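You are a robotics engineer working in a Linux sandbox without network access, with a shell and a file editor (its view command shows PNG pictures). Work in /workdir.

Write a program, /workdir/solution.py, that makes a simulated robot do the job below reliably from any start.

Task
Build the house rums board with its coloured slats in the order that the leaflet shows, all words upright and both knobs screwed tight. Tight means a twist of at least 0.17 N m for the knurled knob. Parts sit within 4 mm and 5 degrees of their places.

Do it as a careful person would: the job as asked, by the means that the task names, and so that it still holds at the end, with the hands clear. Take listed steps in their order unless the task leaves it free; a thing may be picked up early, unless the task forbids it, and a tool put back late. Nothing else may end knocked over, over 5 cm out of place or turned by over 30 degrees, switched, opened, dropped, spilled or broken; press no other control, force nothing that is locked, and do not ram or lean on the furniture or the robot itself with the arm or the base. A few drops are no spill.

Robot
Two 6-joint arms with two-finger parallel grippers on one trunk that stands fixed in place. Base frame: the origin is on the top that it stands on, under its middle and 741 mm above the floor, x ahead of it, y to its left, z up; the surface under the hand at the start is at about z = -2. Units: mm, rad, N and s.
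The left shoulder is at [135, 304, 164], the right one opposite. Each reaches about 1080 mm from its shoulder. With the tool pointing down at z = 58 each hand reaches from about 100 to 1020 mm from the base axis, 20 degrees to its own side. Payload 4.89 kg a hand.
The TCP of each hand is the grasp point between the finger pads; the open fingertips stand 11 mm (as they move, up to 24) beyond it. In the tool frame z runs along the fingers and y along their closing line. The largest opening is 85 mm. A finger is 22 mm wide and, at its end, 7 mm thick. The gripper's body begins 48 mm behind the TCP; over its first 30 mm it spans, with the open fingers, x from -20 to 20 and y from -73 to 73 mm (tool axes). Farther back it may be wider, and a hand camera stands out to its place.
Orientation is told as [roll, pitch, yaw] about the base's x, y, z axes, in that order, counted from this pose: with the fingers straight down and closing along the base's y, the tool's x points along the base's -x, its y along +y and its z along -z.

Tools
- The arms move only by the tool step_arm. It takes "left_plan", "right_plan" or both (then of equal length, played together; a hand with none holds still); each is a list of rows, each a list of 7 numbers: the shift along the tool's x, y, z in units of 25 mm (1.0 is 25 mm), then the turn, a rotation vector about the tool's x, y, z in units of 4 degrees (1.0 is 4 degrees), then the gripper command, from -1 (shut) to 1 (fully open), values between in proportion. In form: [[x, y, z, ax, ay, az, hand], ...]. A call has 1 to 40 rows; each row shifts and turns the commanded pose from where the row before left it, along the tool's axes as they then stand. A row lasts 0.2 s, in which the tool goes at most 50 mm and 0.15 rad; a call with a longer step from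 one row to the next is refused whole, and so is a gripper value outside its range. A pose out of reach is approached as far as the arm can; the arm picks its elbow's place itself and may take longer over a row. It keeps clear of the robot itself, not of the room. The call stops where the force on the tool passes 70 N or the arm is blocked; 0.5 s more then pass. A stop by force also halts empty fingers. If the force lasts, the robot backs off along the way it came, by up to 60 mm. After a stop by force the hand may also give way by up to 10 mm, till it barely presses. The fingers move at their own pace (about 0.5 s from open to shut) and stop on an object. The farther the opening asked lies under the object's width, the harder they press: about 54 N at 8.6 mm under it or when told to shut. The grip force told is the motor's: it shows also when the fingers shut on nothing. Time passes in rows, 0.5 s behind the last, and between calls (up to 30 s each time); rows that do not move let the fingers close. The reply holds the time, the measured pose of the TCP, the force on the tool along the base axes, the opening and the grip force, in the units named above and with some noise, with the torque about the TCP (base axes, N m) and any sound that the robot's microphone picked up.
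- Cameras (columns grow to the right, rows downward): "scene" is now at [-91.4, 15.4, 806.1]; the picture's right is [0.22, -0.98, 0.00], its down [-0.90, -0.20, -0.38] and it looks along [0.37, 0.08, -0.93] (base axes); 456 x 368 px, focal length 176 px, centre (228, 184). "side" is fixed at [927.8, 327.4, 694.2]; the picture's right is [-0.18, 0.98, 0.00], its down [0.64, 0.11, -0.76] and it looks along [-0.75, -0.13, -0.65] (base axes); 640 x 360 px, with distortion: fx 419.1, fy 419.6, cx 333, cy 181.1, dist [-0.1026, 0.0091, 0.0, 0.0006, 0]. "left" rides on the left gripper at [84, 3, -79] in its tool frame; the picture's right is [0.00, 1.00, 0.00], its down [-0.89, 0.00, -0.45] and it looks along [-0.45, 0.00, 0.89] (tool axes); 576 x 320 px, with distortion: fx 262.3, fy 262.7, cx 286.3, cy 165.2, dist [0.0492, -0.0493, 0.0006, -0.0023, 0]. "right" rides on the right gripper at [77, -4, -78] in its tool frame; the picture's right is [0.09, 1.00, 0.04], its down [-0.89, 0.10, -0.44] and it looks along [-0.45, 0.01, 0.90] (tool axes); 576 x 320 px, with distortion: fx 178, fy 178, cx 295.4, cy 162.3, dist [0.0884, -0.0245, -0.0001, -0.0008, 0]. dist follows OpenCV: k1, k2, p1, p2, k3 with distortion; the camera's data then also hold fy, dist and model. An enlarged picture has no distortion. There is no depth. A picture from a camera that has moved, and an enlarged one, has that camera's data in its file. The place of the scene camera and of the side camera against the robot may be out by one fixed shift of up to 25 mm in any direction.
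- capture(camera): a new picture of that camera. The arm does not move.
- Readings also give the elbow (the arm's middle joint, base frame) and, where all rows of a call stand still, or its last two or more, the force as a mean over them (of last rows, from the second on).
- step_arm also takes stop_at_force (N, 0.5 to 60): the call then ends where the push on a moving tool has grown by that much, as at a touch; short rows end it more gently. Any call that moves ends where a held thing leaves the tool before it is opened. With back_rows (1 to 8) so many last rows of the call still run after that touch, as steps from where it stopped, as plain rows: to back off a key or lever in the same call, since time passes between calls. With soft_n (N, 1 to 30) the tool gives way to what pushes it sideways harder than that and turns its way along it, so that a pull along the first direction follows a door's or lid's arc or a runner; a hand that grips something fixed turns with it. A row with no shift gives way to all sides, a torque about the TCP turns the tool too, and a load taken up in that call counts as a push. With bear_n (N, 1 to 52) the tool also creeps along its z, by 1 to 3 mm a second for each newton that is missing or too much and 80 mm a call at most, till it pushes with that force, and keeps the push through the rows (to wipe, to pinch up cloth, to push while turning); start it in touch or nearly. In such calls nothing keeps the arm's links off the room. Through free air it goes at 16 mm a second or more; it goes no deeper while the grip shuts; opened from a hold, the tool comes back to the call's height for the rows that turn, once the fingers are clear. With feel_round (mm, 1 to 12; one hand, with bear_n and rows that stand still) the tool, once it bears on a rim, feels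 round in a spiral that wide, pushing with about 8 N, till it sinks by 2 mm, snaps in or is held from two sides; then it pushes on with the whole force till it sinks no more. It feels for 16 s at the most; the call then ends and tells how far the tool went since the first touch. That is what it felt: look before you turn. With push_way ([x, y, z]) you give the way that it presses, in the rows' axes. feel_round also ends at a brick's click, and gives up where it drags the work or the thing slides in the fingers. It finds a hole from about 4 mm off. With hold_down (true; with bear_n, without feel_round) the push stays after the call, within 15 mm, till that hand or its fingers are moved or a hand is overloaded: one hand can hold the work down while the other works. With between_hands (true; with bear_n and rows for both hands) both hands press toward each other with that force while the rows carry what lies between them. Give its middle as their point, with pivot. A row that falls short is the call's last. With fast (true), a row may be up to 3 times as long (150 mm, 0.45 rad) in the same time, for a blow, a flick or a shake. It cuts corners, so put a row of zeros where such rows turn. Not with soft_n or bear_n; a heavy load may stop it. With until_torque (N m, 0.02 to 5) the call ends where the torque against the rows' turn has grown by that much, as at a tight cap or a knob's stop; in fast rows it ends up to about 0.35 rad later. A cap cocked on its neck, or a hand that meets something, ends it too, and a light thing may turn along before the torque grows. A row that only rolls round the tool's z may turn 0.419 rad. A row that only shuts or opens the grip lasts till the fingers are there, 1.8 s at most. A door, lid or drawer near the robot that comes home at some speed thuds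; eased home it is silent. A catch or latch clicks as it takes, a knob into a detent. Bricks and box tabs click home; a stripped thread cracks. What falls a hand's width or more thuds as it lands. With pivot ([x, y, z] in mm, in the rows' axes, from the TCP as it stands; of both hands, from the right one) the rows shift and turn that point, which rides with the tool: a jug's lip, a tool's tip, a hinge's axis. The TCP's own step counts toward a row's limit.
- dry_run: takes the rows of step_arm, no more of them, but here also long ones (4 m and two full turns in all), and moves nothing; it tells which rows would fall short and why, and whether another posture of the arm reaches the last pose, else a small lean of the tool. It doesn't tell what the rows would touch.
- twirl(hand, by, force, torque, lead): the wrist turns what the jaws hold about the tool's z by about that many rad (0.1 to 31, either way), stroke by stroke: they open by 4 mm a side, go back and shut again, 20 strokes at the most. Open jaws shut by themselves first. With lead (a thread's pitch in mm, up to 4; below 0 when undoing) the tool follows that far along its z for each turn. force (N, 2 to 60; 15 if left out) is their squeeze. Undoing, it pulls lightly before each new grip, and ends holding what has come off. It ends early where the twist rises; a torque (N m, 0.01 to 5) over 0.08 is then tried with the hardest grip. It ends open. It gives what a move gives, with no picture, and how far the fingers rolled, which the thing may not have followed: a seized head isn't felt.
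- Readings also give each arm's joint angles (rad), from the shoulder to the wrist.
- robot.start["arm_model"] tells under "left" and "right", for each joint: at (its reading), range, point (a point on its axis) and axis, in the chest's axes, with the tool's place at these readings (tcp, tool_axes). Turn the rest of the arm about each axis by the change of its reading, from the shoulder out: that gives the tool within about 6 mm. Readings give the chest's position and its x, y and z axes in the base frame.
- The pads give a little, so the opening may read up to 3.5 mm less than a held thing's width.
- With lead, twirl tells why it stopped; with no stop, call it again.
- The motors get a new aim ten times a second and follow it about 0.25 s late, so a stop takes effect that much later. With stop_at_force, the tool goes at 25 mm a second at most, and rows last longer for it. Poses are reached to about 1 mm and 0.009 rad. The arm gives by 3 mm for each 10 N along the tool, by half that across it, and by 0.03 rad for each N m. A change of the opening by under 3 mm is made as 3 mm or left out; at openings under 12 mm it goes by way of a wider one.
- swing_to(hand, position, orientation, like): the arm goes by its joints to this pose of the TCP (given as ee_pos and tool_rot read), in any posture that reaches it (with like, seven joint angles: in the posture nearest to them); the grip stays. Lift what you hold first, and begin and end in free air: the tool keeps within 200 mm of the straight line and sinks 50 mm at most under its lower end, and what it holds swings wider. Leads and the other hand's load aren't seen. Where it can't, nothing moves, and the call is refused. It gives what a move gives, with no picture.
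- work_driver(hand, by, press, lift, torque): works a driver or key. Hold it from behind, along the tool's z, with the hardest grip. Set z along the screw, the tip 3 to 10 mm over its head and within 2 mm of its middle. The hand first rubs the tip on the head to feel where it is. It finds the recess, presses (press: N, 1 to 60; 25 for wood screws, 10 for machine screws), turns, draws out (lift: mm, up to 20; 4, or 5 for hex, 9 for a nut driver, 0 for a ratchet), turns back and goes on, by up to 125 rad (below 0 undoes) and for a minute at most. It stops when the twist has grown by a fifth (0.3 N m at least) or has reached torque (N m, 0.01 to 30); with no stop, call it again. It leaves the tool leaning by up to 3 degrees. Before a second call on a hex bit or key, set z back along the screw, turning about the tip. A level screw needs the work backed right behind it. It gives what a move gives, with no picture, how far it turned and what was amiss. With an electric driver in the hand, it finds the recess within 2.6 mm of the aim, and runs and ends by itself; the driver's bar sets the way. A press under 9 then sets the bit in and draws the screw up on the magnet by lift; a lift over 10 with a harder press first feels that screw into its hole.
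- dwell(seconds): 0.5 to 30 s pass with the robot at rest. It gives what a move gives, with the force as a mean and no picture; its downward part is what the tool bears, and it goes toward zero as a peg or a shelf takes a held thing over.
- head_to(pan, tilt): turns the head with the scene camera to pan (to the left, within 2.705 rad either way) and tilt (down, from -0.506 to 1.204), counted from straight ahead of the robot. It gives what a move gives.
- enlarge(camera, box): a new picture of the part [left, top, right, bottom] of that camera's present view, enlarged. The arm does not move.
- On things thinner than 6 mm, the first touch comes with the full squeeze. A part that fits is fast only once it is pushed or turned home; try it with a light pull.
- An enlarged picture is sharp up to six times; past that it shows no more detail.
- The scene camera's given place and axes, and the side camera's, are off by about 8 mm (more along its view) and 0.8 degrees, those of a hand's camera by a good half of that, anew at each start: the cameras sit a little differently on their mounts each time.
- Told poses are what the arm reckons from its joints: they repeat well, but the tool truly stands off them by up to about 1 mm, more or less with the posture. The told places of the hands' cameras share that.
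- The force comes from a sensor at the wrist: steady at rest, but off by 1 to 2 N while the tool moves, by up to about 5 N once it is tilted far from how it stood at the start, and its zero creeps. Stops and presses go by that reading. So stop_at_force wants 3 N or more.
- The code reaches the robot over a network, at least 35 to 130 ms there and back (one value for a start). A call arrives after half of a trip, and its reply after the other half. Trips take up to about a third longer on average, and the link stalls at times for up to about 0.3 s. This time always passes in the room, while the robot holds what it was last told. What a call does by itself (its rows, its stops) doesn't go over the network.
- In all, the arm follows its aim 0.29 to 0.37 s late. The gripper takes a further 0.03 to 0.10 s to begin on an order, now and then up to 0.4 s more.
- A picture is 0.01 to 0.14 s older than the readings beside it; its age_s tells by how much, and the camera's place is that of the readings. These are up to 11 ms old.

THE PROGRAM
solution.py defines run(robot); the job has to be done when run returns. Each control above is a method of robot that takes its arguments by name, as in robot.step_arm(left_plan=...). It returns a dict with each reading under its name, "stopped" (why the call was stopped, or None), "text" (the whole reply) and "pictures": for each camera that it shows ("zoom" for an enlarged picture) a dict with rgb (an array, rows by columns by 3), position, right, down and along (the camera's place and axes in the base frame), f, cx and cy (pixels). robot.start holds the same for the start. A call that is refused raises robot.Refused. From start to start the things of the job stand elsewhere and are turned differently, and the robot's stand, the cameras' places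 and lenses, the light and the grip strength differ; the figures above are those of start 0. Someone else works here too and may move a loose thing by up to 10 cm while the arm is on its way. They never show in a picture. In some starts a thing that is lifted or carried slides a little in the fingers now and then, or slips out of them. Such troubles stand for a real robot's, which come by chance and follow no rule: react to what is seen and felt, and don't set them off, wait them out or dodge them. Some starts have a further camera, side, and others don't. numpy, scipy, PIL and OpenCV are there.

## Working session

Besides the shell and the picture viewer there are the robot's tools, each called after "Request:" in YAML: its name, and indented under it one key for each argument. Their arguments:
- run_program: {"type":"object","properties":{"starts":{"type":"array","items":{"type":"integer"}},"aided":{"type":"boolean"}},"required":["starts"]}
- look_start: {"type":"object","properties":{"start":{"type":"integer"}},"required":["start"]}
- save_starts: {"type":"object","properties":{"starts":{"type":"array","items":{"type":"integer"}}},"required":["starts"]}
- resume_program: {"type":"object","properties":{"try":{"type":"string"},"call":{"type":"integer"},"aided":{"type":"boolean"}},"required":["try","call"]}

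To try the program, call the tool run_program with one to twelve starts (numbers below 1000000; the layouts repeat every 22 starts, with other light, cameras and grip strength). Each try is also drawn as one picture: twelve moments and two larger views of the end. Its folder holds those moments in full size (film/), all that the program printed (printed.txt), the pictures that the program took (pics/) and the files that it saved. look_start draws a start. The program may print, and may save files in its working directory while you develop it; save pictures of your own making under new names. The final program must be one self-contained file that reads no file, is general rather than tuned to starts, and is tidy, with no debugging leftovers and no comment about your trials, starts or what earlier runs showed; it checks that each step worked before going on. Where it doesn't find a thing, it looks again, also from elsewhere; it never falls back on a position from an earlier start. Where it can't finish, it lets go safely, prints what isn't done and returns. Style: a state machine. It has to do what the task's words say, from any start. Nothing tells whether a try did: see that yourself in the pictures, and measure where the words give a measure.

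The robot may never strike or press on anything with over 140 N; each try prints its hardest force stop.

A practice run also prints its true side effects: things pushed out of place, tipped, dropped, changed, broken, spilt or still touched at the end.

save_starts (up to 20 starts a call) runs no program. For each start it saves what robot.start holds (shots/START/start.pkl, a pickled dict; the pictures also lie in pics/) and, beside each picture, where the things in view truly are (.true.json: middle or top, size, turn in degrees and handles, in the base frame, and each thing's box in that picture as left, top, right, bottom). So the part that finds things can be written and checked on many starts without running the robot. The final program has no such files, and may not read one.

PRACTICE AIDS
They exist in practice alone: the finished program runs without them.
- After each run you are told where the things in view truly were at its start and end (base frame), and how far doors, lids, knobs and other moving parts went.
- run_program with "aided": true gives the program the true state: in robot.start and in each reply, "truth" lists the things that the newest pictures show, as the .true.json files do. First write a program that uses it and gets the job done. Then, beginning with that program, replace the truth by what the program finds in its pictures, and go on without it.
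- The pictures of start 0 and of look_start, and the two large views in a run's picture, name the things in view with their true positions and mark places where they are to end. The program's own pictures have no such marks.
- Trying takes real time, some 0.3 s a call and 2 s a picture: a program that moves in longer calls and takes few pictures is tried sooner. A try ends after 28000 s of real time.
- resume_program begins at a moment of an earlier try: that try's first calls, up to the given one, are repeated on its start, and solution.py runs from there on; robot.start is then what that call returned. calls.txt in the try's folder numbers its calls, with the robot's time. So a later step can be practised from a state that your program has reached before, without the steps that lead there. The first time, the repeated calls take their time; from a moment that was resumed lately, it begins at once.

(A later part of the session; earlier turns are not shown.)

```bash
cd /workdir && cat dev/src/50_bench.py dev/src/60_arm.py
```

```text
# ------------------------------------------------------------------------------ the table's map

WORK_MIDDLE, WORK_EXTENT = np.array([300.0, 0.0, 0.0]), (420, 620)
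ON_TABLE = (6, 6, 0, 0, 0, 0.06)     # how a thing that stands on the table may differ from a guess
ASLANT = (6, 6, 6, 0.1, 0.1, 0.1)    # the same for a part that fell
RESTING_HEIGHTS = (0, 16, 38)       # of the table, the slat block, and the foot or the post block
LEAST_SUPPORT = 0.5
NEARBY = (250, 250)                 # the region in which a thing that was moved is looked for

# The head's mast and the arms' base plates.
FIXTURES = [Box(Pose(), (-25, -25, 0), (25, 25, 320)), Box(Pose(), (-50, -50, 0), (50, 50, 15)),
            Box(Pose(300 * Z, turn(-0.25 * Y)), (-25, -35, 0), (25, 35, 550)),
            *(Box(Pose((60, y, -9)), *block(204, 204, 9)) for y in (-423, 423))]

# Where the leaflet draws the slats, from the lowest up: in steps 3 to 7, and in the finished board.
SLATS_IN_STEPS = [(49.5, 216.8, 0), (150.5, 222.8, 0), (-151.5, 141.3, 0), (-51, 147.5, 0), (50, 153.5, 0)]
SLATS_IN_RESULT = [(-26.5, 36 + 7.7 * row, 0) for row in range(5)]
SLAT_RIDGE = np.linspace((-70, 0, SLAT_HEIGHT), (70, 0, SLAT_HEIGHT), 41)


def pair_colours(wanted, offered):
    """For each wanted shade the index of the offered one like it, whatever the light on the two sets."""
    sets = [(np.array(own) - np.mean(own, 0)) * (0.7, 0.7, 1) for own in (wanted, offered)]
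    wanted, offered = (own / np.sqrt((own ** 2).sum(1).mean()) for own in sets)
    return linear_sum_assignment(((wanted[:, None] - offered) ** 2).sum(-1))[1].tolist()


class Bench:
    """What is known of the table and the things on it."""

    def __init__(self):
        self.size, self.table = np.ones(1), 0.0
        self.leaflet = Part("leaflet", LEAFLET, np.ones(1))
        self.foot, self.rail = Part("foot", FOOT, self.size), Part("rail", RAIL, self.size)
        self.slat_block = Part("slat block", SLAT_BLOCK, self.size)
        self.post_block = Part("post block", POST_BLOCK, self.size)
        self.slats = [Part("slat", SLAT, self.size, holder=self.slat_block) for _ in range(5)]
        self.posts = [Part("post", POST, self.size, holder=self.post_block) for _ in range(2)]
        self.knobs = [Part("knob", KNOB, self.size) for _ in range(2)]
        self.parts = [self.leaflet, self.foot, self.slat_block, self.post_block, self.rail,
                      *self.slats, *self.posts, *self.knobs]
        self.missing, self.strays, self.tints = set(), set(), {}

    def forget(self):
        """Starts from a packed kit whose things are still to be found."""
        for index, slat in enumerate(self.slats):
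            slat.local = Pose(self.size * (0, (index - 2) * SLOT_PITCH, SLOT_FLOOR))
        for index, post in enumerate(self.posts):
            post.local = Pose(self.size * (0, (index - 0.5) * POST_PITCH, SOCKET_FLOOR))
        self.missing = {part for part in self.parts if not part.holder}

    def uproot(self, part):
        """From now on the part is a stray, which may lie anywhere and on any side."""
        part.haunts.append(part.pose)
        self.strays.add(part)

    def lose(self, part):
        part.give_to(None)
        self.missing.add(part)

    def with_riders(self, part):
        return [part, *(rider for rider in self.parts if rider.holder is part)]

    def landmarks(self, part):
        """What shows where a part is. Of the board these are foot and posts; the rest has too much play."""
        return [own for own in self.with_riders(part) if part is not self.foot or own.shape in (FOOT, POST)]

    def known(self, but=()):
        return [part for part in self.parts if not (part in self.missing or part.holder in self.missing or part in but)]

    def solids(self, but=()):
        return [solid for part in self.known(but) for solid in part.solids]

    def obstacles(self, but=()):
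        table = Box(Pose(self.table * Z), (-2000, -2000, -500), (2000, 2000, 0))
        return [table, *FIXTURES, *(hull for part in self.known(but) for hull in part.hulls)]

    def free_places(self, part):
        """Poses in which the part could stand on the table, well within both arms' reach."""
        spots = np.array(list(itertools.product(range(160, 500, 20), range(-300, 301, 20), [self.table], [0])))
        spots, things = spots[length(abs(spots) - (60, 420, 0, 0)) > 290], self.obstacles([part])[1:]
        room = np.minimum(clearance(spots, things), clearance(spots + (0, 0, 150, 30), things))
        places = []
        for _ in range(3):
            spot = spots[np.argmax(room)]
            room[length(spots - spot) < 90] = 0
            places += [upright(spot[:3], yaw) for yaw in np.radians(range(0, 360, 45))]
        return places

    def support(self, parts, picture, share=0.15):
        """How well the picture bears out the parts' places, from 0 to 1. It must show that share of them."""
        solids = self.solids(parts) + [solid for part in parts for solid in part.solids]
        matches = [Match(part, picture, solids, 0) for part in parts]
        hits, seen, facing = np.sum([(match.hits, len(match.points), match.facing) for match in matches], 0)
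        return hits / max(seen, share * facing, 1)

    def refine(self, part, pictures, spread=ON_TABLE, reaches=(6, 3, 2), frame=None, also=()):
        """Fits a part with all that rides on it. Returns the support of the first picture."""
        group = self.landmarks(part)
        fit(group, pictures, [part.freedom(spread, frame), *also], self.known(), reaches)
        return self.support(group, pictures[0])

    def unexplained(self, picture, stray):
        """A copy of the picture in which the edges of all known things but the stray count for little."""
        view, solids = copy(picture), self.solids([stray])
        view.weights = np.ones_like(picture.weights)
        hollows = [Part("hollows", shape, self.size, holder=holder)
                   for shape, holder in ((SLOTS, self.slat_block), (SOCKETS, self.post_block))]
        for part in self.known([stray]) + hollows:
            match = Match(part, picture, solids, 0)
            strokes = np.round(16 * (match.strokes - 0.5)).astype(np.int32)
            cv2.polylines(view.weights, list(strokes), False, 0.35, round(1.5 * match.tolerance), shift=4)
        return view

    def in_sight(self, part, picture):
        return picture.shows(part.flesh, FIXTURES + self.solids(self.with_riders(part))).mean() > 0.5

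    def stands_out(self, part, picture):
        """Whether the hue where the part is taken to be differs from that of the table around it."""
        points = part.flesh[picture.shows(part.flesh, self.solids(self.with_riders(part)))]
        around = level(part.middle) + circle(length(part.corners[0] - part.middle) + 20, self.table, count=24)
        gaps = length((picture.shades_at(points) - picture.shade_of(around))[:, 1:]) if len(points) else 0
        return np.median(gaps) > (0.25 if part.shape is KNOB else 0.08)

    def stands_free(self, part):
        return (all(solid.distance(part.middle) > -3 for solid in self.solids(self.with_riders(part)))
                and all(length(level(part.middle - decoy)) > 35 for decoy in part.decoys))

    def merit(self, part, picture):
        """The support for a part that is looked for."""
        support = self.support(self.landmarks(part), picture, 0.45)
        return support * (self.stands_free(part) and (part in self.strays or self.stands_out(part, picture)))

    def search(self, part, picture, middle=WORK_MIDDLE, extent=WORK_EXTENT):
        """Slides and turns a thing, as it lies, to its best place in a region. Returns the merit of that place."""
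        part.pose = part.pose.shifted(level(middle - part.middle))
        top, best = part.top, (0, part.pose)
        yaws = [0] if part.shape is KNOB else np.radians(np.arange(-90, 90, 2.5))
        poses = [part.pose.turned(yaw * top.R[:, 2], top.p) for yaw in yaws]
        others = self.solids(self.with_riders(part))
        if part in self.strays:     # it may lie on the low things
            others = [*FIXTURES, *self.solids([part, self.foot, self.post_block, *self.with_riders(self.slat_block)])]
        for _, part.pose in scan(part, picture, top, extent, 1.5 if part.shape is KNOB else 2.5, poses, others):
            self.refine(part, [picture], ASLANT if part in self.strays and not part.holder else ON_TABLE, (6, 5, 3, 2))
            best = max(best, (self.merit(part, picture), part.pose), key=first)
        merit, part.pose = best
        return merit

    def settle(self, part, tries):
        """Takes the best of the (merit, pose) pairs, if it is good enough. Else the part keeps the first pose."""
        merit, pose = max(tries, key=first)
        found = merit >= (min(0.45 + 0.05 * len(part.decoys), 0.6) if part in self.strays else part.shape.sure)
        part.pose = pose if found else tries[0][1]
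        if found:
            self.missing.discard(part)
        return found

    def sweep(self, part, picture, heights, *region):
        """Searches for a stray on each of its sides, and at each height over the table. Yields (merit, pose)."""
        for roll, height in itertools.product([0] if part.shape is KNOB else [0, np.pi / 2], heights):
            part.lay(turn(roll * X), self.table + height)
            yield self.search(part, picture, *region), part.pose

    def recall(self, part, picture):
        """Tries the places where a stray has been, or was to go. A slat can stick in the grooves, a post in a socket."""
        guesses = [part.pose, *part.haunts]
        if part.shape is SLAT:
            guesses += [part.haunts[-1].shifted(height * Z) for height in range(15, 150, 15)]
        if part.shape is POST:
            guesses += [haunt.shifted(15 * Z).turned(tilt, haunt(28 * Z))
                        for haunt in part.haunts for angle in (0.1, 0.2, 0.3) for tilt in circle(angle, 0)]
        for part.pose in guesses:
            self.refine(part, [picture], ASLANT, (10, 6, 3, 2))
            yield self.merit(part, picture), part.pose

    def find(self, part, picture, *region):
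        """Looks for a missing thing in a wide view. Unless it is a stray, it stands upright on the table."""
        before = (0, part.pose)
        if part not in self.strays:
            part.lay(np.eye(3), self.table)
            return self.settle(part, [before, (self.search(part, picture, *region), part.pose)])
        view = self.unexplained(picture, part)
        if part in self.tints:      # no other thing has its colour
            alike = length(view.tints - self.tints[part]) < 0.4 * length(self.tints[part])
            alike = ndimage.binary_dilation(ndimage.binary_opening(alike, np.ones((2, 2))), iterations=4)
            view.weights = np.maximum(0.7 * view.weights, alike)
        return self.settle(part, [before, *self.recall(part, view), *self.sweep(part, view, RESTING_HEIGHTS, *region)])

    def weigh(self, part, views, guesses, reaches):
        """Fits each guess to all views, and keeps the one that explains the most edges with the fewest misses."""
        tries = []
        for part.pose in guesses:
            self.refine(part, views, np.multiply(ASLANT, 2), reaches)
            matches = [Match(part, view, self.solids([part]), 0) for view in views]
            tries.append((sum(match.hits - 0.5 * len(match.points) for match in matches), part.pose))
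        part.pose = max(tries, key=first)[1]

    def ground(self, part):
        """A part that seems to lie about level does so, on a surface next to it or as deep as it stood before."""
        if length(part.tilt) < 0.15 and np.ptp(part.corners @ np.cross(Z, part.tilt)) < 7:
            part.pose = part.pose.turned(part.tilt, part.middle)
            floors = [box.corners[:, 2].max() for box in self.obstacles([part]) if box.distance(part.flesh).min() < 8]
            shift = min(np.array([*floors, *(haunt.p[2] for haunt in part.haunts)]) - part.corners[:, 2].min(), key=abs)
            part.pose = part.pose.shifted(shift * Z * (abs(shift) < 4))

    def reading(self, part, picture):
        """Over zero where the words on the face toward the camera stand upright, else under it.

        A slat's word begins with a tall capital. The gap between the rail's words is right of the middle.
        """
        high, toward = part.shape.core[1], unit(picture.pose.p - part.middle) @ part.pose.R[:, 1]
        right, up = np.meshgrid(np.linspace(-56, 56, 161), np.linspace(-12.6, 12.6, 37))
        face = np.sign(toward) * np.dstack([-right, np.full(up.shape, high[1])])
        points = part.at(np.dstack([face, up + high[2] / 2]))
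        seen = ndimage.binary_erosion(picture.shows(points, self.solids([part])), np.ones((1, 11)), border_value=1)
        strokes = seen * abs(ndimage.gaussian_filter(picture.shades_at(points)[..., 0], 1, (0, 1)))
        ink = np.clip(strokes / (np.percentile(strokes, 95) + 1e-6) - 0.3, 1e-6, 0.4)
        if part.shape is SLAT:
            right, up = (values - np.average(values, weights=ink) for values in (right, up))
        pattern = -right * (up ** 2 if part.shape is SLAT else abs(abs(right) - 6) < 2.5)
        return np.average(pattern, weights=ink) * abs(toward) * seen.mean() ** 2

    def identify(self, part, pictures):
        """Finds from several pictures just how a stray lies. Returns whether it is there at all."""
        views = [self.unexplained(picture, part) for picture in pictures]
        middle, guesses = part.middle, [part.pose]
        extent = [length(part.corners[0] - middle) + 35] * 2
        for view in views[:2]:
            guesses.append(max(self.recall(part, view), key=first)[1])
            tries = list(self.sweep(part, view, (8, 27, *RESTING_HEIGHTS), middle, extent))
            part.pose = max(tries, key=first)[1]
            unseen = unit(np.cross(part.pose.R @ part.shape.axis, view.pose.p - part.middle))       # tilts about this
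            guesses += [pose for _, pose in tries]
            guesses += [part.pose.turned(tilt * unseen, part.middle) for tilt in (-0.4, -0.2, 0.2, 0.4)]
        self.weigh(part, views, guesses, (10, 7, 4, 2))
        for reaches in (10, 6, 3), (5, 3, 2, 1):
            unrolled = turn(part.tilt @ part.pose.R * part.shape.axis)
            self.weigh(part, views, [part.pose, *(part.spun(unrolled @ axes) for axes in part.shape.lookalikes)], reaches)
        if np.mean(sorted(self.support([part], view, 0.45) for view in views)[-2:]) < LEAST_SUPPORT:
            part.decoys.append(middle)
            return False
        self.ground(part)
        if part.shape in (SLAT, RAIL) and sum(self.reading(part, view) for view in views) < 0:
            part.pose = part.spun(turn(np.pi * Y))
        return True

    def track(self, part, picture):
        """Finds a thing where it was, or near there if it has been moved."""
        tries = [(0, part.pose), (self.refine(part, [picture]) + 0.05, part.pose)]
        return self.settle(part, [*tries, (self.search(part, picture, part.middle, NEARBY), part.pose)])

    def find_size(self, picture):
        """Sets the kit's size to what the foot seems to have in the picture."""
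        tries = []
        for self.size[:] in (0.93, 1.0, 1.07):
            self.search(self.foot, picture)
            support = self.refine(self.foot, [picture], reaches=(10, 6, 3), also=[numbers_freedom(self.size, [0.04])])
            tries.append((support, self.size[0]))
        self.size[:] = max(tries)[1]

    def find_leaflet(self, camera):
        """Returns a close-up of the leaflet, or None."""
        leaflet, view = self.leaflet, camera.capture()
        planes = [upright((x, 0, self.table), yaw) @ SHEET
                  for x in range(340, 860, 35) for yaw in np.radians(range(-130, -49, 8))]
        hits = [hit for plane in planes for hit in scan(leaflet, view, plane @ Pose(150 * Y), (750, 400), 7, [plane])]
        leaflet.pose = max(hits, key=first)[1]
        fit([leaflet], [view], [leaflet.freedom((20, 20, 20, 0, 0, 0.08))], reaches=(20, 12, 8))
        view = camera.close_up(leaflet.corners)
        fit([leaflet], [view], [leaflet.freedom((10, 10, 10, 0.03, 0.03, 0.04))], reaches=(8, 5, 3))
        if self.support([leaflet], view, 0.5) < 0.7:
            return None
        eye = view.pose.p
        stretch = (eye[2] - self.table) / (eye[2] - leaflet.pose.p[2])      # it stands on the table
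        leaflet.pose = Pose(eye + stretch * (leaflet.pose.p - eye), leaflet.pose.R)
        leaflet.size *= stretch
        self.missing.discard(leaflet)
        return view

    def drawn_shades(self, picture, places):
        stroke = np.linspace((-10, 1.9, 0), (10, -1.9, 0), 15)
        return [picture.shade_of(self.leaflet.at(stroke + place)) for place in places]

    def slat_shades(self, picture):
        return [picture.shade_of(slat.at(SLAT_RIDGE)) for slat in self.slats]

    def note_tints(self, picture):
        for slat in set(self.slats) & set(self.known(self.strays)):
            self.tints[slat] = np.median(sample(picture.tints, picture.project(slat.at(SLAT_RIDGE))), 0)

# ---------------------------------------------------------------------------------------- arms

UPPER_ARM, FOREARM, WRIST, SIDE_OFFSET, TOOL_LENGTH = 425.0, 392.0, 100.0, 134.0, 242.0
STRETCH = UPPER_ARM + FOREARM - 12
WRIST_RANGES = (2.3, 1.2, 2.95)
FINGERTIP = 24.0        # how far the shut fingers stand beyond the TCP
FULL_OPENING = 85.0
FINGER_ROOM = 19.0      # by how much the fingers open wider than the part
SKYLINE = 285.0         # nothing on the table is higher


class Setback(Exception):
    """A step did not work as planned."""


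def hand_balls(pose, opening, load=()):
    """Balls that fill the gripper, and the points of its load, which are given in the tool's axes."""
    back = 11 * (opening / FULL_OPENING) ** 2
    finger = [(-6, 4, 19 - back, 5), (6, 4, 19 - back, 5), (0, 7, -5, 12), (0, 18, -32, 19)]
    balls = [(x, side * (opening / 2 + y), z, r) for x, y, z, r in finger for side in (-1, 1)]
    balls += [(0, y, -68, 21) for y in (-48, -20, 20, 48)]
    balls += [(0, 0, z, 41) for z in (-135, -170, -205, -242)]
    balls += [(-44, y, z, 16) for y in (-6, 6) for z in (-99, -120)]
    balls += [(80, 0, -104, 22), (52, 0, -118, 12)]
    balls = np.vstack([balls, np.pad(np.reshape(load, (-1, 3)), ((0, 0), (0, 1)))])
    return np.column_stack([pose(balls[:, :3]), balls[:, 3]])


class Arm:
    """One arm. Its polar coordinates are the wrist's azimuth, radius and height, and its three angles."""

    def __init__(self, robot, side):
        self.robot, self.side = robot, side
        self.sign = 1 if side == "right" else -1
        self.reply = robot.start
        self.base = np.add(robot.start["arm_model"][side]["point"][0], robot.start["chest position"])
        self.aim = self.pose
        self.opening = FULL_OPENING
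        self.load = self.hold = None        # the part in the fingers, and the grip on it
        self.rest = self.from_polar([1.9 * self.sign, 190, 738, 0, 0, 0])
        self.parked = False
        self.partner = None
        self.camera = Camera(robot, side, self)

    def reading(self, name):
        return np.array(self.reply[f"{self.side}_{name}"], float)

    @property
    def pose(self):
        return Pose(self.reading("ee_pos"), Rotation.from_euler("xyz", self.reading("tool_rot")).as_matrix() @ DOWN)

    @property
    def width(self):
        return float(self.reading("width"))

    # The arm's shape.

    def polar(self, pose):
        x, y, height = pose(-TOOL_LENGTH * Z) - self.base
        radius = np.sqrt(max(x * x + y * y - SIDE_OFFSET ** 2, 1.0))
        azimuth = wrap(np.arctan2(y, x) - self.sign * np.arctan2(SIDE_OFFSET, radius))
        angles = Rotation.from_matrix(turn(-azimuth * Z) @ pose.R @ DOWN).as_euler("YXZ")
        return np.array([azimuth, radius, height, *angles])

    def from_polar(self, polar):
        azimuth, radius, height, *angles = polar
        wrist = Pose((radius, self.sign * SIDE_OFFSET, height), Rotation.from_euler("YXZ", angles).as_matrix() @ DOWN)
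        return upright(self.base, azimuth) @ wrist @ Pose(TOOL_LENGTH * Z)

    @staticmethod
    def forearm_end(polar):
        return np.array([polar[1], 0, polar[2]]) - WRIST * turn(polar[3] * Y) @ X

    def spans(self, pose):
        polar = self.polar(pose)
        return polar[1] > 130 and length(self.forearm_end(polar)) < STRETCH and all(abs(polar[3:]) < WRIST_RANGES)

    def link_balls(self, pose):
        """Balls that fill the arm's five links, from its column to the wrist."""
        polar = self.polar(pose)
        end = self.forearm_end(polar)
        bend = (UPPER_ARM ** 2 + length(end) ** 2 - FOREARM ** 2) / (2 * UPPER_ARM * length(end))
        elbow = UPPER_ARM * turn(-np.arccos(np.clip(bend, -1, 1)) * Y) @ unit(end)
        side = self.sign * SIDE_OFFSET * Y
        wrist = side + (polar[1], 0, polar[2])
        starts = [-150 * Z, side, elbow, end - 0.1 * side, wrist + 1.15 * (end + side - wrist)]
        centres = np.linspace(starts, [0 * Z, elbow + side, end, end + side, wrist], 9, axis=1)
        return np.dstack([upright(self.base, polar[0])(centres), np.outer((62, 62, 45, 43, 43), np.ones(9))])

    def own_gaps(self, pose, balls):
        """How far the balls are from the arm's column, upper arm and forearm."""
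        return spacing(balls, np.vstack(self.link_balls(pose)[:3]))

    def balls(self, pose, opening):
        return np.vstack([hand_balls(pose, opening), *self.link_balls(pose)])

    def hand_solids(self):
        """Blocks around what the hand's own camera sees of the gripper."""
        half = self.width / 2
        tip = FINGERTIP - 11 * (self.width / FULL_OPENING) ** 2
        solids = [Box(self.pose, (-22, -45, -110), (22, 45, -48))]
        for side in (-1, 1):
            solids += [Box(self.pose, (-13, side * (half - 1.5), tip - 45), (13, side * (half + 16), tip)),
                       Box(self.pose, (-20, side * (half - 1.5), -90), (20, side * (half + 42), tip - 36)),
                       Box(self.pose, (-21, side * half / 2, -90), (21, side * 76, tip - 52))]
        return solids

    def solids(self):
        """Blocks around the whole arm."""
        pose = self.pose
        return self.hand_solids() + [Box(Pose(centre, pose.R), [-radius] * 3, [radius] * 3)
                                     for *centre, radius in self.balls(pose, self.width) if radius > 15]

    @property
    def load_points(self):
        return self.load.local(self.load.skin) if self.load else ()

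    # Ways through the air.

    def route(self, start, goal, load=(), floor=SKYLINE, wide=False):
        """Poses that lead up till hand and load are above the floor, round to over the goal, and down to it."""
        def deficit(pose):
            balls = hand_balls(pose, 0, load)
            return max(0, floor - (balls[:, 2] - balls[:, 3]).min())

        def is_upright(polar):
            return polar[1] < 200 and polar[2] > 720

        def way_up(pose):
            """The wide way leads out from under the shoulder, and away from the upper arm. A stretched arm draws in."""
            polar, rise = self.polar(pose), deficit(pose)
            x, _, z = self.forearm_end(polar)
            early = late = 0
            if wide and rise:
                early = max(0, 135 - ((pose(load) - self.base) @ heading(polar[0])).min())
                late = max(early, 380 - polar[1])
            straight = np.clip(np.sqrt(max(STRETCH ** 2 - x * x, 0)) - z, 0, rise)
            late = min(late, np.sqrt(max(STRETCH ** 2 - (z + rise) ** 2, 0)) - x)
            return [polar + (0, *shift, 0, 0, 0) for shift in ((0, 0), (early, 0), (early, straight), (late, rise))]

        out, back = way_up(start), way_up(goal)
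        spot = [np.array([other[0], *end[1:5], (end[5] + other[5]) / 2])    # upright, the arm turns on the spot
                for end, other in ((out[-1], back[-1]), (back[-1], out[-1])) if is_upright(end)]
        poses = []
        for leg, (a, b) in enumerate(itertools.pairwise([*out, *spot, *back[::-1]])):
            azimuth, radius, height, *angles = abs(b - a)
            way = length([azimuth * (max(a[1], b[1]) + 50), radius, height])
            count = int(np.ceil(max(way / 42, abs((b - a)[[0, 5]].sum()) / 0.135, azimuth / 0.12,
                                    length(angles[:2]) / 0.1, angles[2] / 0.2)))
            stretch = [self.from_polar(polar) for polar in np.linspace(a, b, count + 1)[1:]]
            aloft = 3 <= leg <= 3 + len(spot)
            poses += [pose.shifted(deficit(pose) * Z) for pose in stretch] if aloft else stretch
        if len(load) and not wide and any(self.own_gaps(pose, hand_balls(pose, 0, load)).min() < 28 for pose in poses):
            return self.route(start, goal, load, floor, wide=True)
        return [*poses[:-1], goal]

    def _rows(self, poses):
        rows, last = [], self.aim
        for pose in poses:
            step = last.inverse() @ pose
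            row = [*step.p / 25, *np.degrees(turn_vector(step.R)) / 4, 2 * self.opening / FULL_OPENING - 1]
            rows.append([float(value) for value in row])
            last = pose
        return rows

    def can_follow(self, route, *further):
        poses = [*route[::-1 - len(route) // 36][::-1], *further]
        return "short" not in self.robot.dry_run(**{f"{self.side}_plan": self._rows(poses)})["text"]

    # Moves.

    def _step(self, poses, **options):
        self.parked = False
        self.reply = self.robot.step_arm(**{f"{self.side}_plan": self._rows(poses)}, **options)
        return self.reply["stopped"]

    def follow(self, corners, step=45.0, angle=0.14, **options):
        """Moves through the poses, by that much a row at most. Returns why it stopped early, or None."""
        poses = [self.aim]
        for corner in corners:
            start = poses[-1]
            count = int(max(length(corner.p - start.p) / step, start.angle_to(corner) / angle) + 0.99)
            poses += [start.toward(corner, (index + 1) / count) for index in range(count)]
        for batch in (poses[index:index + 40] for index in range(1, len(poses), 40)):
            goal, stopped = batch[-1], self._step(batch, **options)
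            if stopped or length(self.pose.p - goal.p) > 5 or self.pose.angle_to(goal) > 0.05:
                steady = self.aim.angle_to(goal) < 0.02 and self.aim.angle_to(self.pose) < 0.02
                self.aim = Pose(self.pose.p, self.aim.R if steady else self.pose.R)
                return stopped or "out of reach"
            self.aim = goal.toward(self.pose, 0.3)
        return None

    def move(self, *corners, **options):
        stopped = self.follow(corners, **options)
        if stopped:
            raise Setback(f"the {self.side} arm: {stopped}")

    def travel(self, goal, floor=SKYLINE):
        self.move(*self.route(self.aim, goal, self.load_points, floor))

    def feel(self, *corners, force=5, step=5.0):
        """Moves slowly through the poses. Returns whether it touched something on the way."""
        stopped = self.follow(corners, step, stop_at_force=force)
        if stopped and "force" not in stopped:
            raise Setback(f"the {self.side} arm: {stopped}")
        return bool(stopped)

    def rise(self, height, step=6.0):
        self.move(self.aim.shifted(height * Z), step=step)

    def let_go(self):
        self.grip(min(self.width + FINGER_ROOM, FULL_OPENING))
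        self.load = None

    def grip(self, opening):
        self.opening = opening
        self._step([self.aim])
        return self.width

    def twirl(self, **options):
        self.reply = self.robot.twirl(hand=self.side, **options)
        self.aim, self.opening = self.pose, self.width
        return self.reply["stopped"]

    def bear(self, depth, angle=0.0):
        """Leans along the tool on what it holds fast, and turns it clockwise. Returns the torque at rest."""
        goal = self.aim @ Pose(depth * Z, turn(angle * Z))
        stopped = self._step([self.aim.toward(goal, 0.5), goal, goal])
        self.aim = self.pose if stopped else goal
        if stopped:
            raise Setback(f"the {self.side} arm: {stopped}")
        return self.reading("moment")[2]

    def park(self):
        if not self.parked:
            self.travel(self.rest)
            self.parked = True
```

```bash
cd /workdir && cat dev/src/70_steps.py dev/src/75_plan.py
```

```text
# ------------------------------------------------------------------------ the steps of the build

# tool: the TCP's pose in the part's axes. direct: whether the part can be put in with this grip.
Grip = namedtuple("Grip", "tool width direct")

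HALF_TURNS = (0, np.pi)
LEANS = np.radians((0, -15, 15, -30, 30, 45))
BETWEEN_POSTS = 82.0    # how far under the posts' shoulders the TCP can go


class Step:
    """One part's way to its seat."""
    anchors = ()            # the points of the part at which it may be gripped
    spins = HALF_TURNS      # the ways in which the part may be turned on its seat
    release = 0.0           # height over the seat at which the part is let go
    look_height = 6.0       # height over the entry from which the joint is seen well
    play = 2.5              # how far the part may be off and still go in

    def __init__(self, bench, part, name, place, entry):
        self.bench, self.part, self.name = bench, part, name
        self.size = bench.size[0]
        self.place = self.size * np.array(place)
        self.entry = self.size * entry      # height over the seat at which the part meets the board
        self.grips = list(self.list_grips())
        self.failures = Counter()           # by arm, grip and target
        self.done = False

    @property
    def frame(self):
        return self.bench.foot.pose

    @property
    def seats(self):
        return [upright(self.place, spin) for spin in self.spins]

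    def seated(self, height=3.5):
        """Whether the part is in its place, or at most that far over it."""
        misses = [(self.frame @ seat).inverse() @ self.part.pose for seat in self.seats]
        return any(length(miss.p[:2]) < 4 and abs(miss.p[2]) < height and miss.angle_to(Pose()) < 0.08
                   for miss in misses)

    def list_grips(self):
        """Grips from all sides. The fingertips stay short of the faces that they point at: those may lie on something."""
        low, high = self.size * self.part.shape.low, self.size * self.part.shape.high
        for anchor, axes, lean in itertools.product(self.anchors, CUBE_TURNS, LEANS):
            width = abs(axes[:, 1]) @ (high - low)
            tool = Pose(self.size * np.array(anchor), axes @ turn(lean * Y)) @ Pose((12 - FINGERTIP) * Z)
            tips, way, margin = tool(rectangle(22, 0, FINGERTIP)), tool.R[:, 2], self.tip_margin(width)
            tool = tool.shifted(np.maximum(low + margin - tips.min(0), 0) * (way < -0.1)
                                + np.minimum(high - margin - tips.max(0), 0) * (way > 0.1))
            if width + FINGER_ROOM < FULL_OPENING:
                yield Grip(tool, width, self.suits(tool))

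    def tip_margin(self, width):
        return 2.5

    def suits(self, tool):
        return tool.R[2, 2] < -0.99

    def postures(self, grip):
        """How the part may be set on the table, on its way: upright, or on the long side that the fingers point at."""
        twin = Part("twin", self.part.shape, self.part.size)
        sides = [axes for axes in CUBE_TURNS if not axes[2] @ twin.shape.axis]
        twin.lay(min(sides, key=lambda axes: axes[2] @ grip.tool.R[:, 2]), 0)
        return [Pose(), twin.pose]

    def joint(self):
        """Points around what is to be seen as the part goes in."""
        return self.part.corners

    def fit_joint(self, views, also):
        self.bench.refine(self.bench.foot, views, (1, 1, 0, 0, 0, 0), (3, 2, 1), also=also)


class PostStep(Step):
    anchors = [(0, 0, POST_HEIGHT - 16), (0, 0, POST_HEIGHT / 2), (0, 0, POST_HEIGHT / 4)]
    play = 0.9

    def __init__(self, bench, part, name, side):
        super().__init__(bench, part, name, (side * SOCKET_PLACE, 0, SOCKET_FLOOR), FOOT_HEIGHT - SOCKET_FLOOR)
        self.spins = (np.pi if side > 0 else 0,)

    def suits(self, tool):
        return tool.R[2, 2] < -0.95 and tool.p[2] > 0.8 * POST_HEIGHT

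    def joint(self):
        return self.part.at(rectangle(40, 40, -5))


class SlatStep(Step):
    OFFSET = 19.5       # held this far off its middle, the slat lets gripper and camera in between the posts
    HEM = 11.5          # fingers on its faces stay this far from its lower edge, which stands in a slot
    anchors = [(x, 0, SLAT_HEIGHT / 2) for x in (-80, -65, -45, -OFFSET, OFFSET, 45, 65, 80)]

    def __init__(self, bench, part, name, row):
        height = FOOT_HEIGHT + row * SLAT_HEIGHT
        super().__init__(bench, part, name, (0, 0, height), SOCKET_FLOOR + POST_HEIGHT - height)
        self.release = max(0.0, self.entry - BETWEEN_POSTS - FINGERTIP - self.HEM)

    def list_grips(self):
        """By its thin edges it can only be taken squarely. A short grip passes over a slat that lies beside it."""
        grips = [grip for grip in super().list_grips() if grip.width < 15 or abs(grip.tool.R[1, 2]) > 0.99]
        return grips + [Grip(grip.tool.shifted(SLAT_THICKNESS * Z), grip.width, False) for grip in grips if grip.direct]

    def tip_margin(self, width):
        return self.HEM if width < 15 else 1.2

    def suits(self, tool):
        return super().suits(tool) and abs(tool.p @ tool.R[:, 0] + self.size * self.OFFSET) < 1


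class RailStep(Step):
    anchors = [(x, 0, RAIL_HEIGHT / 2) for x in (0, -60, 60)]

    def __init__(self, bench, part, name):
        super().__init__(bench, part, name, (0, 0, SOCKET_FLOOR + POST_HEIGHT), STUD_TOP - POST_HEIGHT)

    def suits(self, tool):
        return tool.R[2, 2] < -0.95 and abs(tool.p[0]) < 10


class KnobStep(Step):
    anchors = [(0, 0, KNOB_HEIGHT / 2)]
    spins = np.radians(range(0, 360, 30))
    look_height = 28.0
    play = 1.8

    def __init__(self, bench, part, name, post):
        self.post = post
        thread = STUD_TOP - POST_HEIGHT - RAIL_HEIGHT
        super().__init__(bench, part, name, -thread * Z, thread)

    @property
    def frame(self):
        return Pose(self.post.at(np.array([STUD_PLACE, 0, STUD_TOP])))

    def seated(self, height=3.5):
        miss = self.part.pose.p - self.frame(self.place)
        return length(miss[:2]) < 6 and abs(miss[2]) < height

    def list_grips(self):
        return (grip._replace(tool=upright(0 * Z, spin) @ grip.tool)
                for grip in super().list_grips() for spin in self.spins[:3])

    def postures(self, grip):
        """A knob that is upside down is turned over by way of its side."""
        if self.part.up[2] >= 0:
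            return [Pose()]
        return [Pose(self.size * KNOB_WIDTH / 2 * Z, turn(side * np.pi / 2 * grip.tool.R[:, 1])) for side in (-1, 1)]

    def joint(self):
        return np.vstack([self.part.corners, self.frame(rectangle(30, 30, -10))])

    def fit_joint(self, views, also):
        """The rail can hold a post aslant in its socket."""
        super().fit_joint(views[1:], also)
        self.bench.refine(self.post, views, (0, 0, 0, 0.015, 0.015, 0), (5, 3, 1.5, 1), self.post.pose)


# ------------------------------------------------------------------------------------ planning

HOVER = Pose(-75 * Z)       # from this far behind its grip a part is looked at
LIFT = 36.0                 # frees a part from its block
MEETING_PLACES = np.array([(450, -80, 430), (450, 80, 430), (350, 0, 430.0)])
BOARD, OTHER_HAND, TABLE = TARGETS = "board", "other hand", "table"

# seat: where the part is to go, in the step's frame.
Plan = namedtuple("Plan", "arm grip target seat")


class Room:
    """What an arm has to keep clear of: some blocks, itself, and the other arm, parked unless its balls are given."""

    def __init__(self, arm, boxes, partner=None):
        self.arm, self.boxes, self.alone = arm, boxes, partner is None
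        self.partner = arm.partner.balls(arm.partner.rest, FULL_OPENING) if self.alone else partner

    def gaps(self, pose, opening, load):
        hand, links = hand_balls(pose, opening, load), self.arm.link_balls(pose)
        moving = np.vstack([hand, *links[1:]])
        return np.concatenate([clearance(moving, self.boxes), spacing(moving, self.partner) - 6,
                               self.arm.own_gaps(pose, np.vstack([hand, links[4]])) - 8])

    def strain(self, pose, opening=FULL_OPENING, load=()):
        """How awkward a pose is for the arm; infinite where it can't be taken."""
        if not (self.arm.spans(pose) and self.arm.spans(pose @ HOVER)):
            return np.inf
        gaps = self.gaps(pose, opening, load)
        if gaps.min() < 1:
            return np.inf
        _, radius, _, _, roll, twist = self.arm.polar(pose)
        return (np.maximum(1 - gaps / 25, 0) ** 2).sum() + ((radius - 480) / 300) ** 2 + roll ** 4 + (twist / 3) ** 4

    def reaches(self, goal, *further, load=(), start=None):
        """Whether the way is open from the start, or from where the arm is, to the goal, straight on, and home."""
        arm = self.arm
        way = arm.route(start or arm.aim, goal, load)[:-1] + (arm.route(goal, arm.rest, load) if self.alone else [])
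        if any(self.gaps(pose, 0, load).min() < 0 for pose in way):
            return False
        if self.alone:
            arm.partner.park()
        return arm.can_follow(arm.route(arm.aim, goal, load), *further)


class Planner:
    """Picks the arm, the grip and the seat for a step's part, as things stand."""

    def __init__(self, step):
        bench, self.step, self.part = step.bench, step, step.part
        self.obstacles = bench.obstacles()
        self.others = bench.obstacles([self.part])
        self.beside_board = bench.obstacles([self.part, *bench.with_riders(bench.foot)])
        self.free_places = bench.free_places(self.part)

    def meetings(self, arm, grip):
        """Poses in which to hold the part out. The hand points away from its shoulder, and must be able to back off."""
        part = self.part
        low, high = part.size * part.shape.core
        footprint = Box(Pose(), low - 500 * Z, high + 500 * Z)
        if part.shape is KNOB or footprint.distance((grip.tool @ HOVER)(FINGERTIP * Z)) < 26:
            return []
        return [upright(spot, arm.polar(fingers_down(spot))[0] - bearing(grip.tool.R[:, 2]) + aside) @ Pose(-high[2] / 2 * Z)
                for spot in MEETING_PLACES for aside in (-0.7, -0.35, 0, 0.35, 0.7)]

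    def seats(self, arm, grip, target):
        if target == BOARD:
            return self.step.seats if grip.direct else []
        rests = (place @ posture for place in self.free_places for posture in self.step.postures(grip))
        return [self.step.frame.inverse() @ pose for pose in (rests if target == TABLE else self.meetings(arm, grip))]

    def delivery(self, plan):
        """The tool's pose just over the seat, and the part's points in the tool's axes."""
        local = self.part.local if self.part.holder is plan.arm else plan.grip.tool.inverse()
        height = max(3.0, self.step.release * (plan.target == BOARD))
        return self.step.frame @ plan.seat.shifted(height * Z) @ local.inverse(), local(self.part.skin)

    def rooms(self, arm, target, giver):
        """For the way to the part, and for the way with it."""
        return Room(arm, self.obstacles, giver), Room(arm, self.beside_board if target == BOARD else self.others)

    def options(self, arm, target, pose, giver=None):
        """Yields cost and plan of each way to move the part from that pose. giver: balls of an arm that holds it out."""
        before, after = self.rooms(arm, target, giver)
        held = self.part.holder is arm
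        for grip in [arm.hold] if held else (grip for grip in self.step.grips if grip.direct or target != BOARD):
            pick, opening, failures = pose @ grip.tool, grip.width + FINGER_ROOM, self.step.failures[arm, grip, target]
            lean = np.arccos(np.clip(-pick.R[2, 2], -1, 1))
            if failures > 2 or not held and (lean > 1.35 or abs(pick.R[2, 1]) > 0.7):
                continue
            lever = length(level(pose(self.part.size * self.part.shape.core.mean(0)) - pick(12 * Z)))
            cost = 0 if held else 3 * (lean + failures) + (lever / 55) ** 4 + before.strain(pick, opening)
            for seat in self.seats(arm, grip, target) if np.isfinite(cost) else ():
                plan = Plan(arm, grip, target, seat)
                place, load = self.delivery(plan)
                total = cost + after.strain(place, opening, load) + 20 * (seat.R[2, 2] < 0.9)
                if target == OTHER_HAND and np.isfinite(total):
                    sequels = self.options(arm.partner, BOARD, self.step.frame @ seat, arm.balls(place, opening))
                    total += min(map(first, sequels), default=np.inf)
                if np.isfinite(total):
                    yield total, plan

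    def best(self, arms, target, giver=None):
        """The easiest plan whose ways are open, or None."""
        blocked = set()
        options = [option for arm in arms for option in self.options(arm, target, self.part.pose, giver)]
        for _, plan in sorted(options, key=first):
            if plan[:2] in blocked:
                continue
            before, after = self.rooms(plan.arm, target, giver)
            pick = None if self.part.holder is plan.arm else self.part.pose @ plan.grip.tool
            place, load = self.delivery(plan)
            if pick and not before.reaches(pick @ HOVER, pick):
                blocked.add(plan[:2])
            elif giver is not None or after.reaches(place, load=load, start=pick and pick.shifted(LIFT * Z)):
                return plan
        return None
```

```bash
cd /workdir && sed -n 1,290p dev/src/80_job.py
```

```text
# ------------------------------------------------------------------------------------- the job

TIGHT = 0.27            # N m; well over the 0.17 that is asked, since the reading is noisy
PATIENCE = 8            # setbacks in a row
HEAD_DRIFT = (3, 3, 3, 0.002, 0.002, 0)     # how far the head's camera may be off,
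HEAD_TO_HAND = (1.5, 1.5, 0, 0, 0, 0)       # and further against a hand
NUDGES = [(0, 0), (0, 0), (1, 0), (-1, 0), (0, 1), (0, -1), (1, 1), (-1, -1), (1, -1), (-1, 1), (2, 0), (-2, 0)]
WORK_AREA = np.array([(-60, -330, 0), (-60, 330, 0), (150, 600, 0), (150, -500, 0), (650, 600, 0), (550, -400, 230.0)])
LOOKOUTS = np.array([(130, 0, 0), (-40, 180, 0), (-40, -180, 0), (330, 0, 0), (530, 0, 0),
                     (330, 350, 0), (330, -350, 0), (550, 350, 0), (550, -350, 0.0)])


class Job:
    """The state machine. Each state is a method that returns the next one, or raises a Setback."""

    def __init__(self, robot):
        self.robot = robot
        self.arms = [Arm(robot, "right"), Arm(robot, "left")]
        self.arms[1].partner, self.arms[0].partner = self.arms
        self.head = Camera(robot, "scene")
        self.bench = Bench()
        self.calibrated = []        # cameras
        self.steps = []
        self.wanted = []            # the slats' shades in the leaflet, from the lowest up
        self.detour = None          # a later step whose part has to be set aside first
        self.plan = None
        self.sightings = []         # the hand's pictures of the part that it is about to take
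        self.tries = 0              # at putting in the part that is held
        self.gauged = False         # whether a touch has told how deep that part hangs
        self.setbacks = 0

    def run(self):
        state = self.find_foot
        while state:
            try:
                state = state()
            except (Setback, self.robot.Refused) as setback:
                print(f"Setback: {setback}")
                self.setbacks += 1
                state = self.recover if self.setbacks <= PATIENCE else self.finish

    @property
    def step(self):
        return self.detour or next((step for step in self.steps if not step.done), None)

    def miss(self, part):
        if part.holder not in self.arms:
            self.bench.uproot(part)
            self.bench.lose(part)
        raise Setback(f"the {part.name} is not where it should be")

    def park_arms(self):
        for arm in sorted(self.arms, key=lambda arm: bool(arm.load)):
            arm.park()

    def look_at(self, target, distance, yaws, leans=(0,)):
        """Brings a hand's camera to where it sees the target past the fingers. Returns the camera, or None."""
        offset = Pose((0.29 * distance - 80, 0, 79 - 0.96 * distance))
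        rooms = [Room(arm, self.bench.obstacles()) for arm in self.arms if not arm.load]
        for lean in leans:
            poses = [fingers_down(target, yaw, lean) @ offset for yaw in yaws]
            options = [(room.strain(pose) + 2 * room.arm.parked, room, pose) for room in rooms for pose in poses]
            for cost, room, pose in sorted(options, key=first):
                if np.isfinite(cost) and room.reaches(pose):
                    room.arm.opening = FULL_OPENING
                    room.arm.travel(pose)
                    return room.arm.camera
        return None

    def head_view(self, parts):
        view = self.head.close_up(np.vstack([part.corners for part in parts]))
        view.covers = [solid for arm in self.arms if not arm.parked for solid in arm.solids()]
        return view

    # States: calibrating the cameras on the foot.

    def find_foot(self):
        bench = self.bench
        self.park_arms()
        self.robot.head_to(pan=0.0, tilt=1.15)
        view = self.head.mosaic(WORK_AREA)
        bench.forget()
        bench.find_leaflet(self.head)
        bench.find_size(view)
        if not bench.find(bench.foot, view):
            raise Setback("the foot is not to be seen")
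        bench.find(bench.post_block, view)
        return self.calibrate_hand

    def calibrate_hand(self):
        """Views of the foot from all sides tell the camera's place but for its height; the fingers tell that."""
        bench, foot = self.bench, self.bench.foot
        arm = self.arms[len(self.calibrated)]
        arm.camera.error[:] = 0
        arm.opening = FULL_OPENING
        middle = level(foot.pose.p) + bench.table * Z
        azimuth = arm.polar(fingers_down(middle))[0]
        sweep = [fingers_down(middle + 160 * Z, azimuth + twist) for twist in np.linspace(-2.4, 2.4, 17)]
        low = 170 if all(np.isfinite(Room(arm, bench.obstacles()).strain(pose)) for pose in sweep) else 230
        views, places, fingers = [], [], []
        for twist, height in ((-2.36, 300), (-2.36, low), (-0.79, low), (0.79, low), (2.36, low), (2.36, low + 130)):
            arm.travel(fingers_down(middle + height * Z, azimuth + twist), 0 if views else SKYLINE)
            view = arm.camera.close_up(foot.corners, 25 if views else 50)
            bench.search(foot, view, foot.pose.p, NEARBY)
            if bench.refine(foot, [view], (6, 6, 15, 0, 0, 0.03), (10, 6, 3)) < 0.6:
                raise Setback("the foot is not where it was")
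            lift = (bench.table - foot.pose.p[2]) * Z
            view.shift(lift)
            foot.pose = foot.pose.shifted(lift)
            views.append(view)
            places.append(foot.pose.p)
            if height == low:
                fingers.append(arm.camera.finger_view())
        foot.pose = Pose(np.mean(places[1:5], 0), foot.pose.R)
        for view, place in zip(views[1:5], places[1:5]):
            view.shift((foot.pose.p - place) / 4)
        bench.refine(foot, views, reaches=(12, 8, 4, 2, 1.5), also=[
            numbers_freedom(bench.size, [0.04]), numbers_freedom(arm.camera.error, (6, 6, 6, 0.01, 0.01, 0.01))])
        if min(bench.support([foot], view) for view in views) < 0.6:
            raise Setback("the views of the foot don't agree")
        lift = finger_depth(fingers) / (len(self.calibrated) + 1)
        self.calibrated.append(arm.camera)
        for camera in self.calibrated:
            camera.error[:3] -= camera.mount.R.T @ (lift * Z)
        bench.table += lift
        foot.pose = foot.pose.shifted(lift * Z)
        arm.park()
        return self.calibrate_hand if len(self.calibrated) < 2 else self.calibrate_head

    def calibrate_head(self):
        bench, foot = self.bench, self.bench.foot
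        view, true = self.head.close_up(foot.corners, 60), foot.pose
        bench.forget()
        bench.search(foot, view, true.p, NEARBY)
        shift, foot.pose = true.p - foot.pose.p, true
        if length(shift) > 70:
            self.calibrated.pop()
            raise Setback("head and hand see the foot in different places")
        view.shift(shift)
        fit([foot], [view], [numbers_freedom(self.head.error, (10, 10, 20, 0.008, 0.008, 0.01))], reaches=(10, 6, 3))
        bench.track(foot, view)
        self.calibrated.append(self.head)
        return self.survey

    # States: finding out how things stand.

    def survey(self):
        bench = self.bench
        self.park_arms()
        view = self.head.mosaic(WORK_AREA)
        if bench.leaflet in bench.missing or bench.support([bench.leaflet], view) < LEAST_SUPPORT:
            bench.find_leaflet(self.head)
        for part in bench.known([bench.leaflet]):
            if not part.holder and bench.in_sight(part, view) and bench.refine(part, [view]) < 0.65:
                bench.lose(part)
        self.find_missing(view)
        bench.note_tints(view)
        return self.locate

    def find_missing(self, view, *region):
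        for part in sorted(self.bench.parts[1:], key=self.bench.strays.__contains__):
            if part in self.bench.missing:
                self.bench.find(part, view, *region)

    @property
    def lacking(self):
        """The missing things without which the work can't go on."""
        bench, step = self.bench, self.step
        return bench.missing & {bench.foot, *((step.part, step.part.holder) if step else (bench.slat_block, bench.post_block))}

    def locate(self):
        if self.lacking:
            return self.look_around
        if not self.step:
            return self.inspect if self.steps else self.read
        return self.examine if self.step.part in self.bench.strays and not self.step.part.holder else self.choose

    def look_around(self):
        """Looks with the hands' cameras for what the head doesn't see."""
        for spot in LOOKOUTS:
            camera = self.look_at(spot, 420, np.radians(range(0, 360, 45)))
            if camera:
                self.find_missing(camera.capture(), spot, NEARBY)
            if not self.lacking:
                return self.locate
        for part in self.lacking:
            part.decoys.clear()
        raise Setback(f"not to be found: {', '.join(part.name for part in self.lacking)}")

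    def examine(self):
        """Finds out from two sides how a part lies that has fallen or been set down."""
        part, views = self.step.part, []
        for side in (-90, 90, 0, 180):
            yaws = bearing(part.pose.R @ part.shape.axis) + np.radians(side + np.array([0, -30, 30]))
            camera = len(views) < 2 and self.look_at(part.middle, 280, yaws, (-0.4, 0))
            if camera:
                views.append(camera.close_up(part.corners, 25))
        if self.bench.identify(part, [*views, self.head_view([part])]):
            return self.choose
        if len(part.decoys) > PATIENCE:
            self.miss(part)
        self.bench.lose(part)
        return self.survey

    def read(self):
        """Takes the slats' order from the leaflet and lists the steps."""
        bench = self.bench
        page = bench.find_leaflet(self.head)
        view = self.head.close_up(bench.slat_block.corners, 25)
        if not page or bench.refine(bench.slat_block, [view]) < LEAST_SUPPORT:
            raise Setback("the leaflet or the slats are not to be seen")
        offered = bench.slat_shades(view)
        self.wanted = bench.drawn_shades(page, SLATS_IN_STEPS)
        order = pair_colours(self.wanted, offered)
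        if order != pair_colours(bench.drawn_shades(page, SLATS_IN_RESULT), offered):
            raise Setback("the leaflet's pictures don't agree")
        self.steps = [PostStep(bench, post, f"post {index + 1}", 2 * index - 1) for index, post in enumerate(bench.posts)]
        self.steps += [SlatStep(bench, bench.slats[index], f"slat {row + 1}", row) for row, index in enumerate(order)]
        self.steps += [RailStep(bench, bench.rail, "rail")]
        self.steps += [KnobStep(bench, knob, f"knob {index + 1}", bench.posts[index]) for index, knob in enumerate(bench.knobs)]
        self.setbacks = 0
        return self.locate

    # States: fetching a part.

    def choose(self):
        """A part that no arm can put in from where it is goes by way of the other hand, or of a free place."""
        step, part = self.step, self.step.part
        held = part.holder in self.arms
        if not held and step.seated() and part.shape is not KNOB:
            return self.check
        planner = Planner(step)
        for target in [TABLE] if self.detour else TARGETS:
            self.plan = planner.best([part.holder] if held else self.arms, target)
            if self.plan:
                return self.carry if held else self.approach
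        return self.make_room

    def make_room(self):
        """Has the waiting part set aside that stands nearest to the one that can't be taken."""
        part = self.step.part
        gaps = [(min(hull.distance(part.flesh).min() for hull in step.part.hulls), step)
                for step in self.steps if not step.done and step.part in self.bench.known([part])]
        gap, step = min(gaps, key=first, default=(np.inf, None))
        self.detour = step if gap < 35 and not self.detour else None
        if not self.detour:
            raise Setback(f"no arm can take the {part.name} to its place")
        return self.locate

    def sight(self, arm, part):
        """Fits a part that waits to be taken to the hand's pictures of it. Returns how far its grip has moved."""
        bench, before = self.bench, part.pose @ self.plan.grip.tool
        untouched, held = part not in bench.strays, part.holder is arm.partner
        thing = untouched and part.holder or part
        if (untouched or held and not self.sightings) and not bench.track(thing, arm.camera.capture()):
            if untouched:
                bench.lose(thing)
            raise Setback(f"the {thing.name} is not where it was")
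        self.sightings.insert(0, arm.camera.close_up(part.corners, 15))
        start, tries = part.pose, []
        for spin in HALF_TURNS if part.shape is POST and untouched else (0,):
            part.pose = start @ upright(0 * Z, spin)
            tries.append((bench.refine(part, self.sightings, (2, 2, 2 * held, 0, 0, 0.02), (3, 2, 1)), part.pose))
        support, part.pose = max(tries, key=first)
        after = part.pose @ self.plan.grip.tool
        moved = length(after.p - before.p) + (part.shape is not KNOB) * 50 * after.angle_to(before)
        if support < 0.45 and moved < 15:
            self.miss(part)
        return moved

    def approach(self):
        arm, grip, part = self.plan.arm, self.plan.grip, self.step.part
        arm.opening, self.sightings = grip.width + FINGER_ROOM, []
        arm.travel(part.pose @ grip.tool @ HOVER)
        return self.grasp if self.sight(arm, part) < 15 else self.choose

    def grasp(self):
        arm, grip, step, part = self.plan.arm, self.plan.grip, self.step, self.step.part
        if arm.feel(part.pose @ grip.tool @ Pose(-40 * Z), part.pose @ grip.tool):
            raise Setback(f"the fingers met something on the way to the {part.name}")
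        if self.sight(arm, part) > 6:
            raise Setback(f"the {part.name} has moved")
        if part.shape is KNOB and step.seated(step.entry):
            self.tries = 0
            return self.screw
        if abs(arm.grip(0) - grip.width) > 3.5:
            raise Setback(f"the fingers missed the {part.name}")
        self.bench.uproot(part)
        # The pads centre and square the part between them; along them it stays as it stood.
        miss = arm.pose.inverse() @ part.pose @ grip.tool
```

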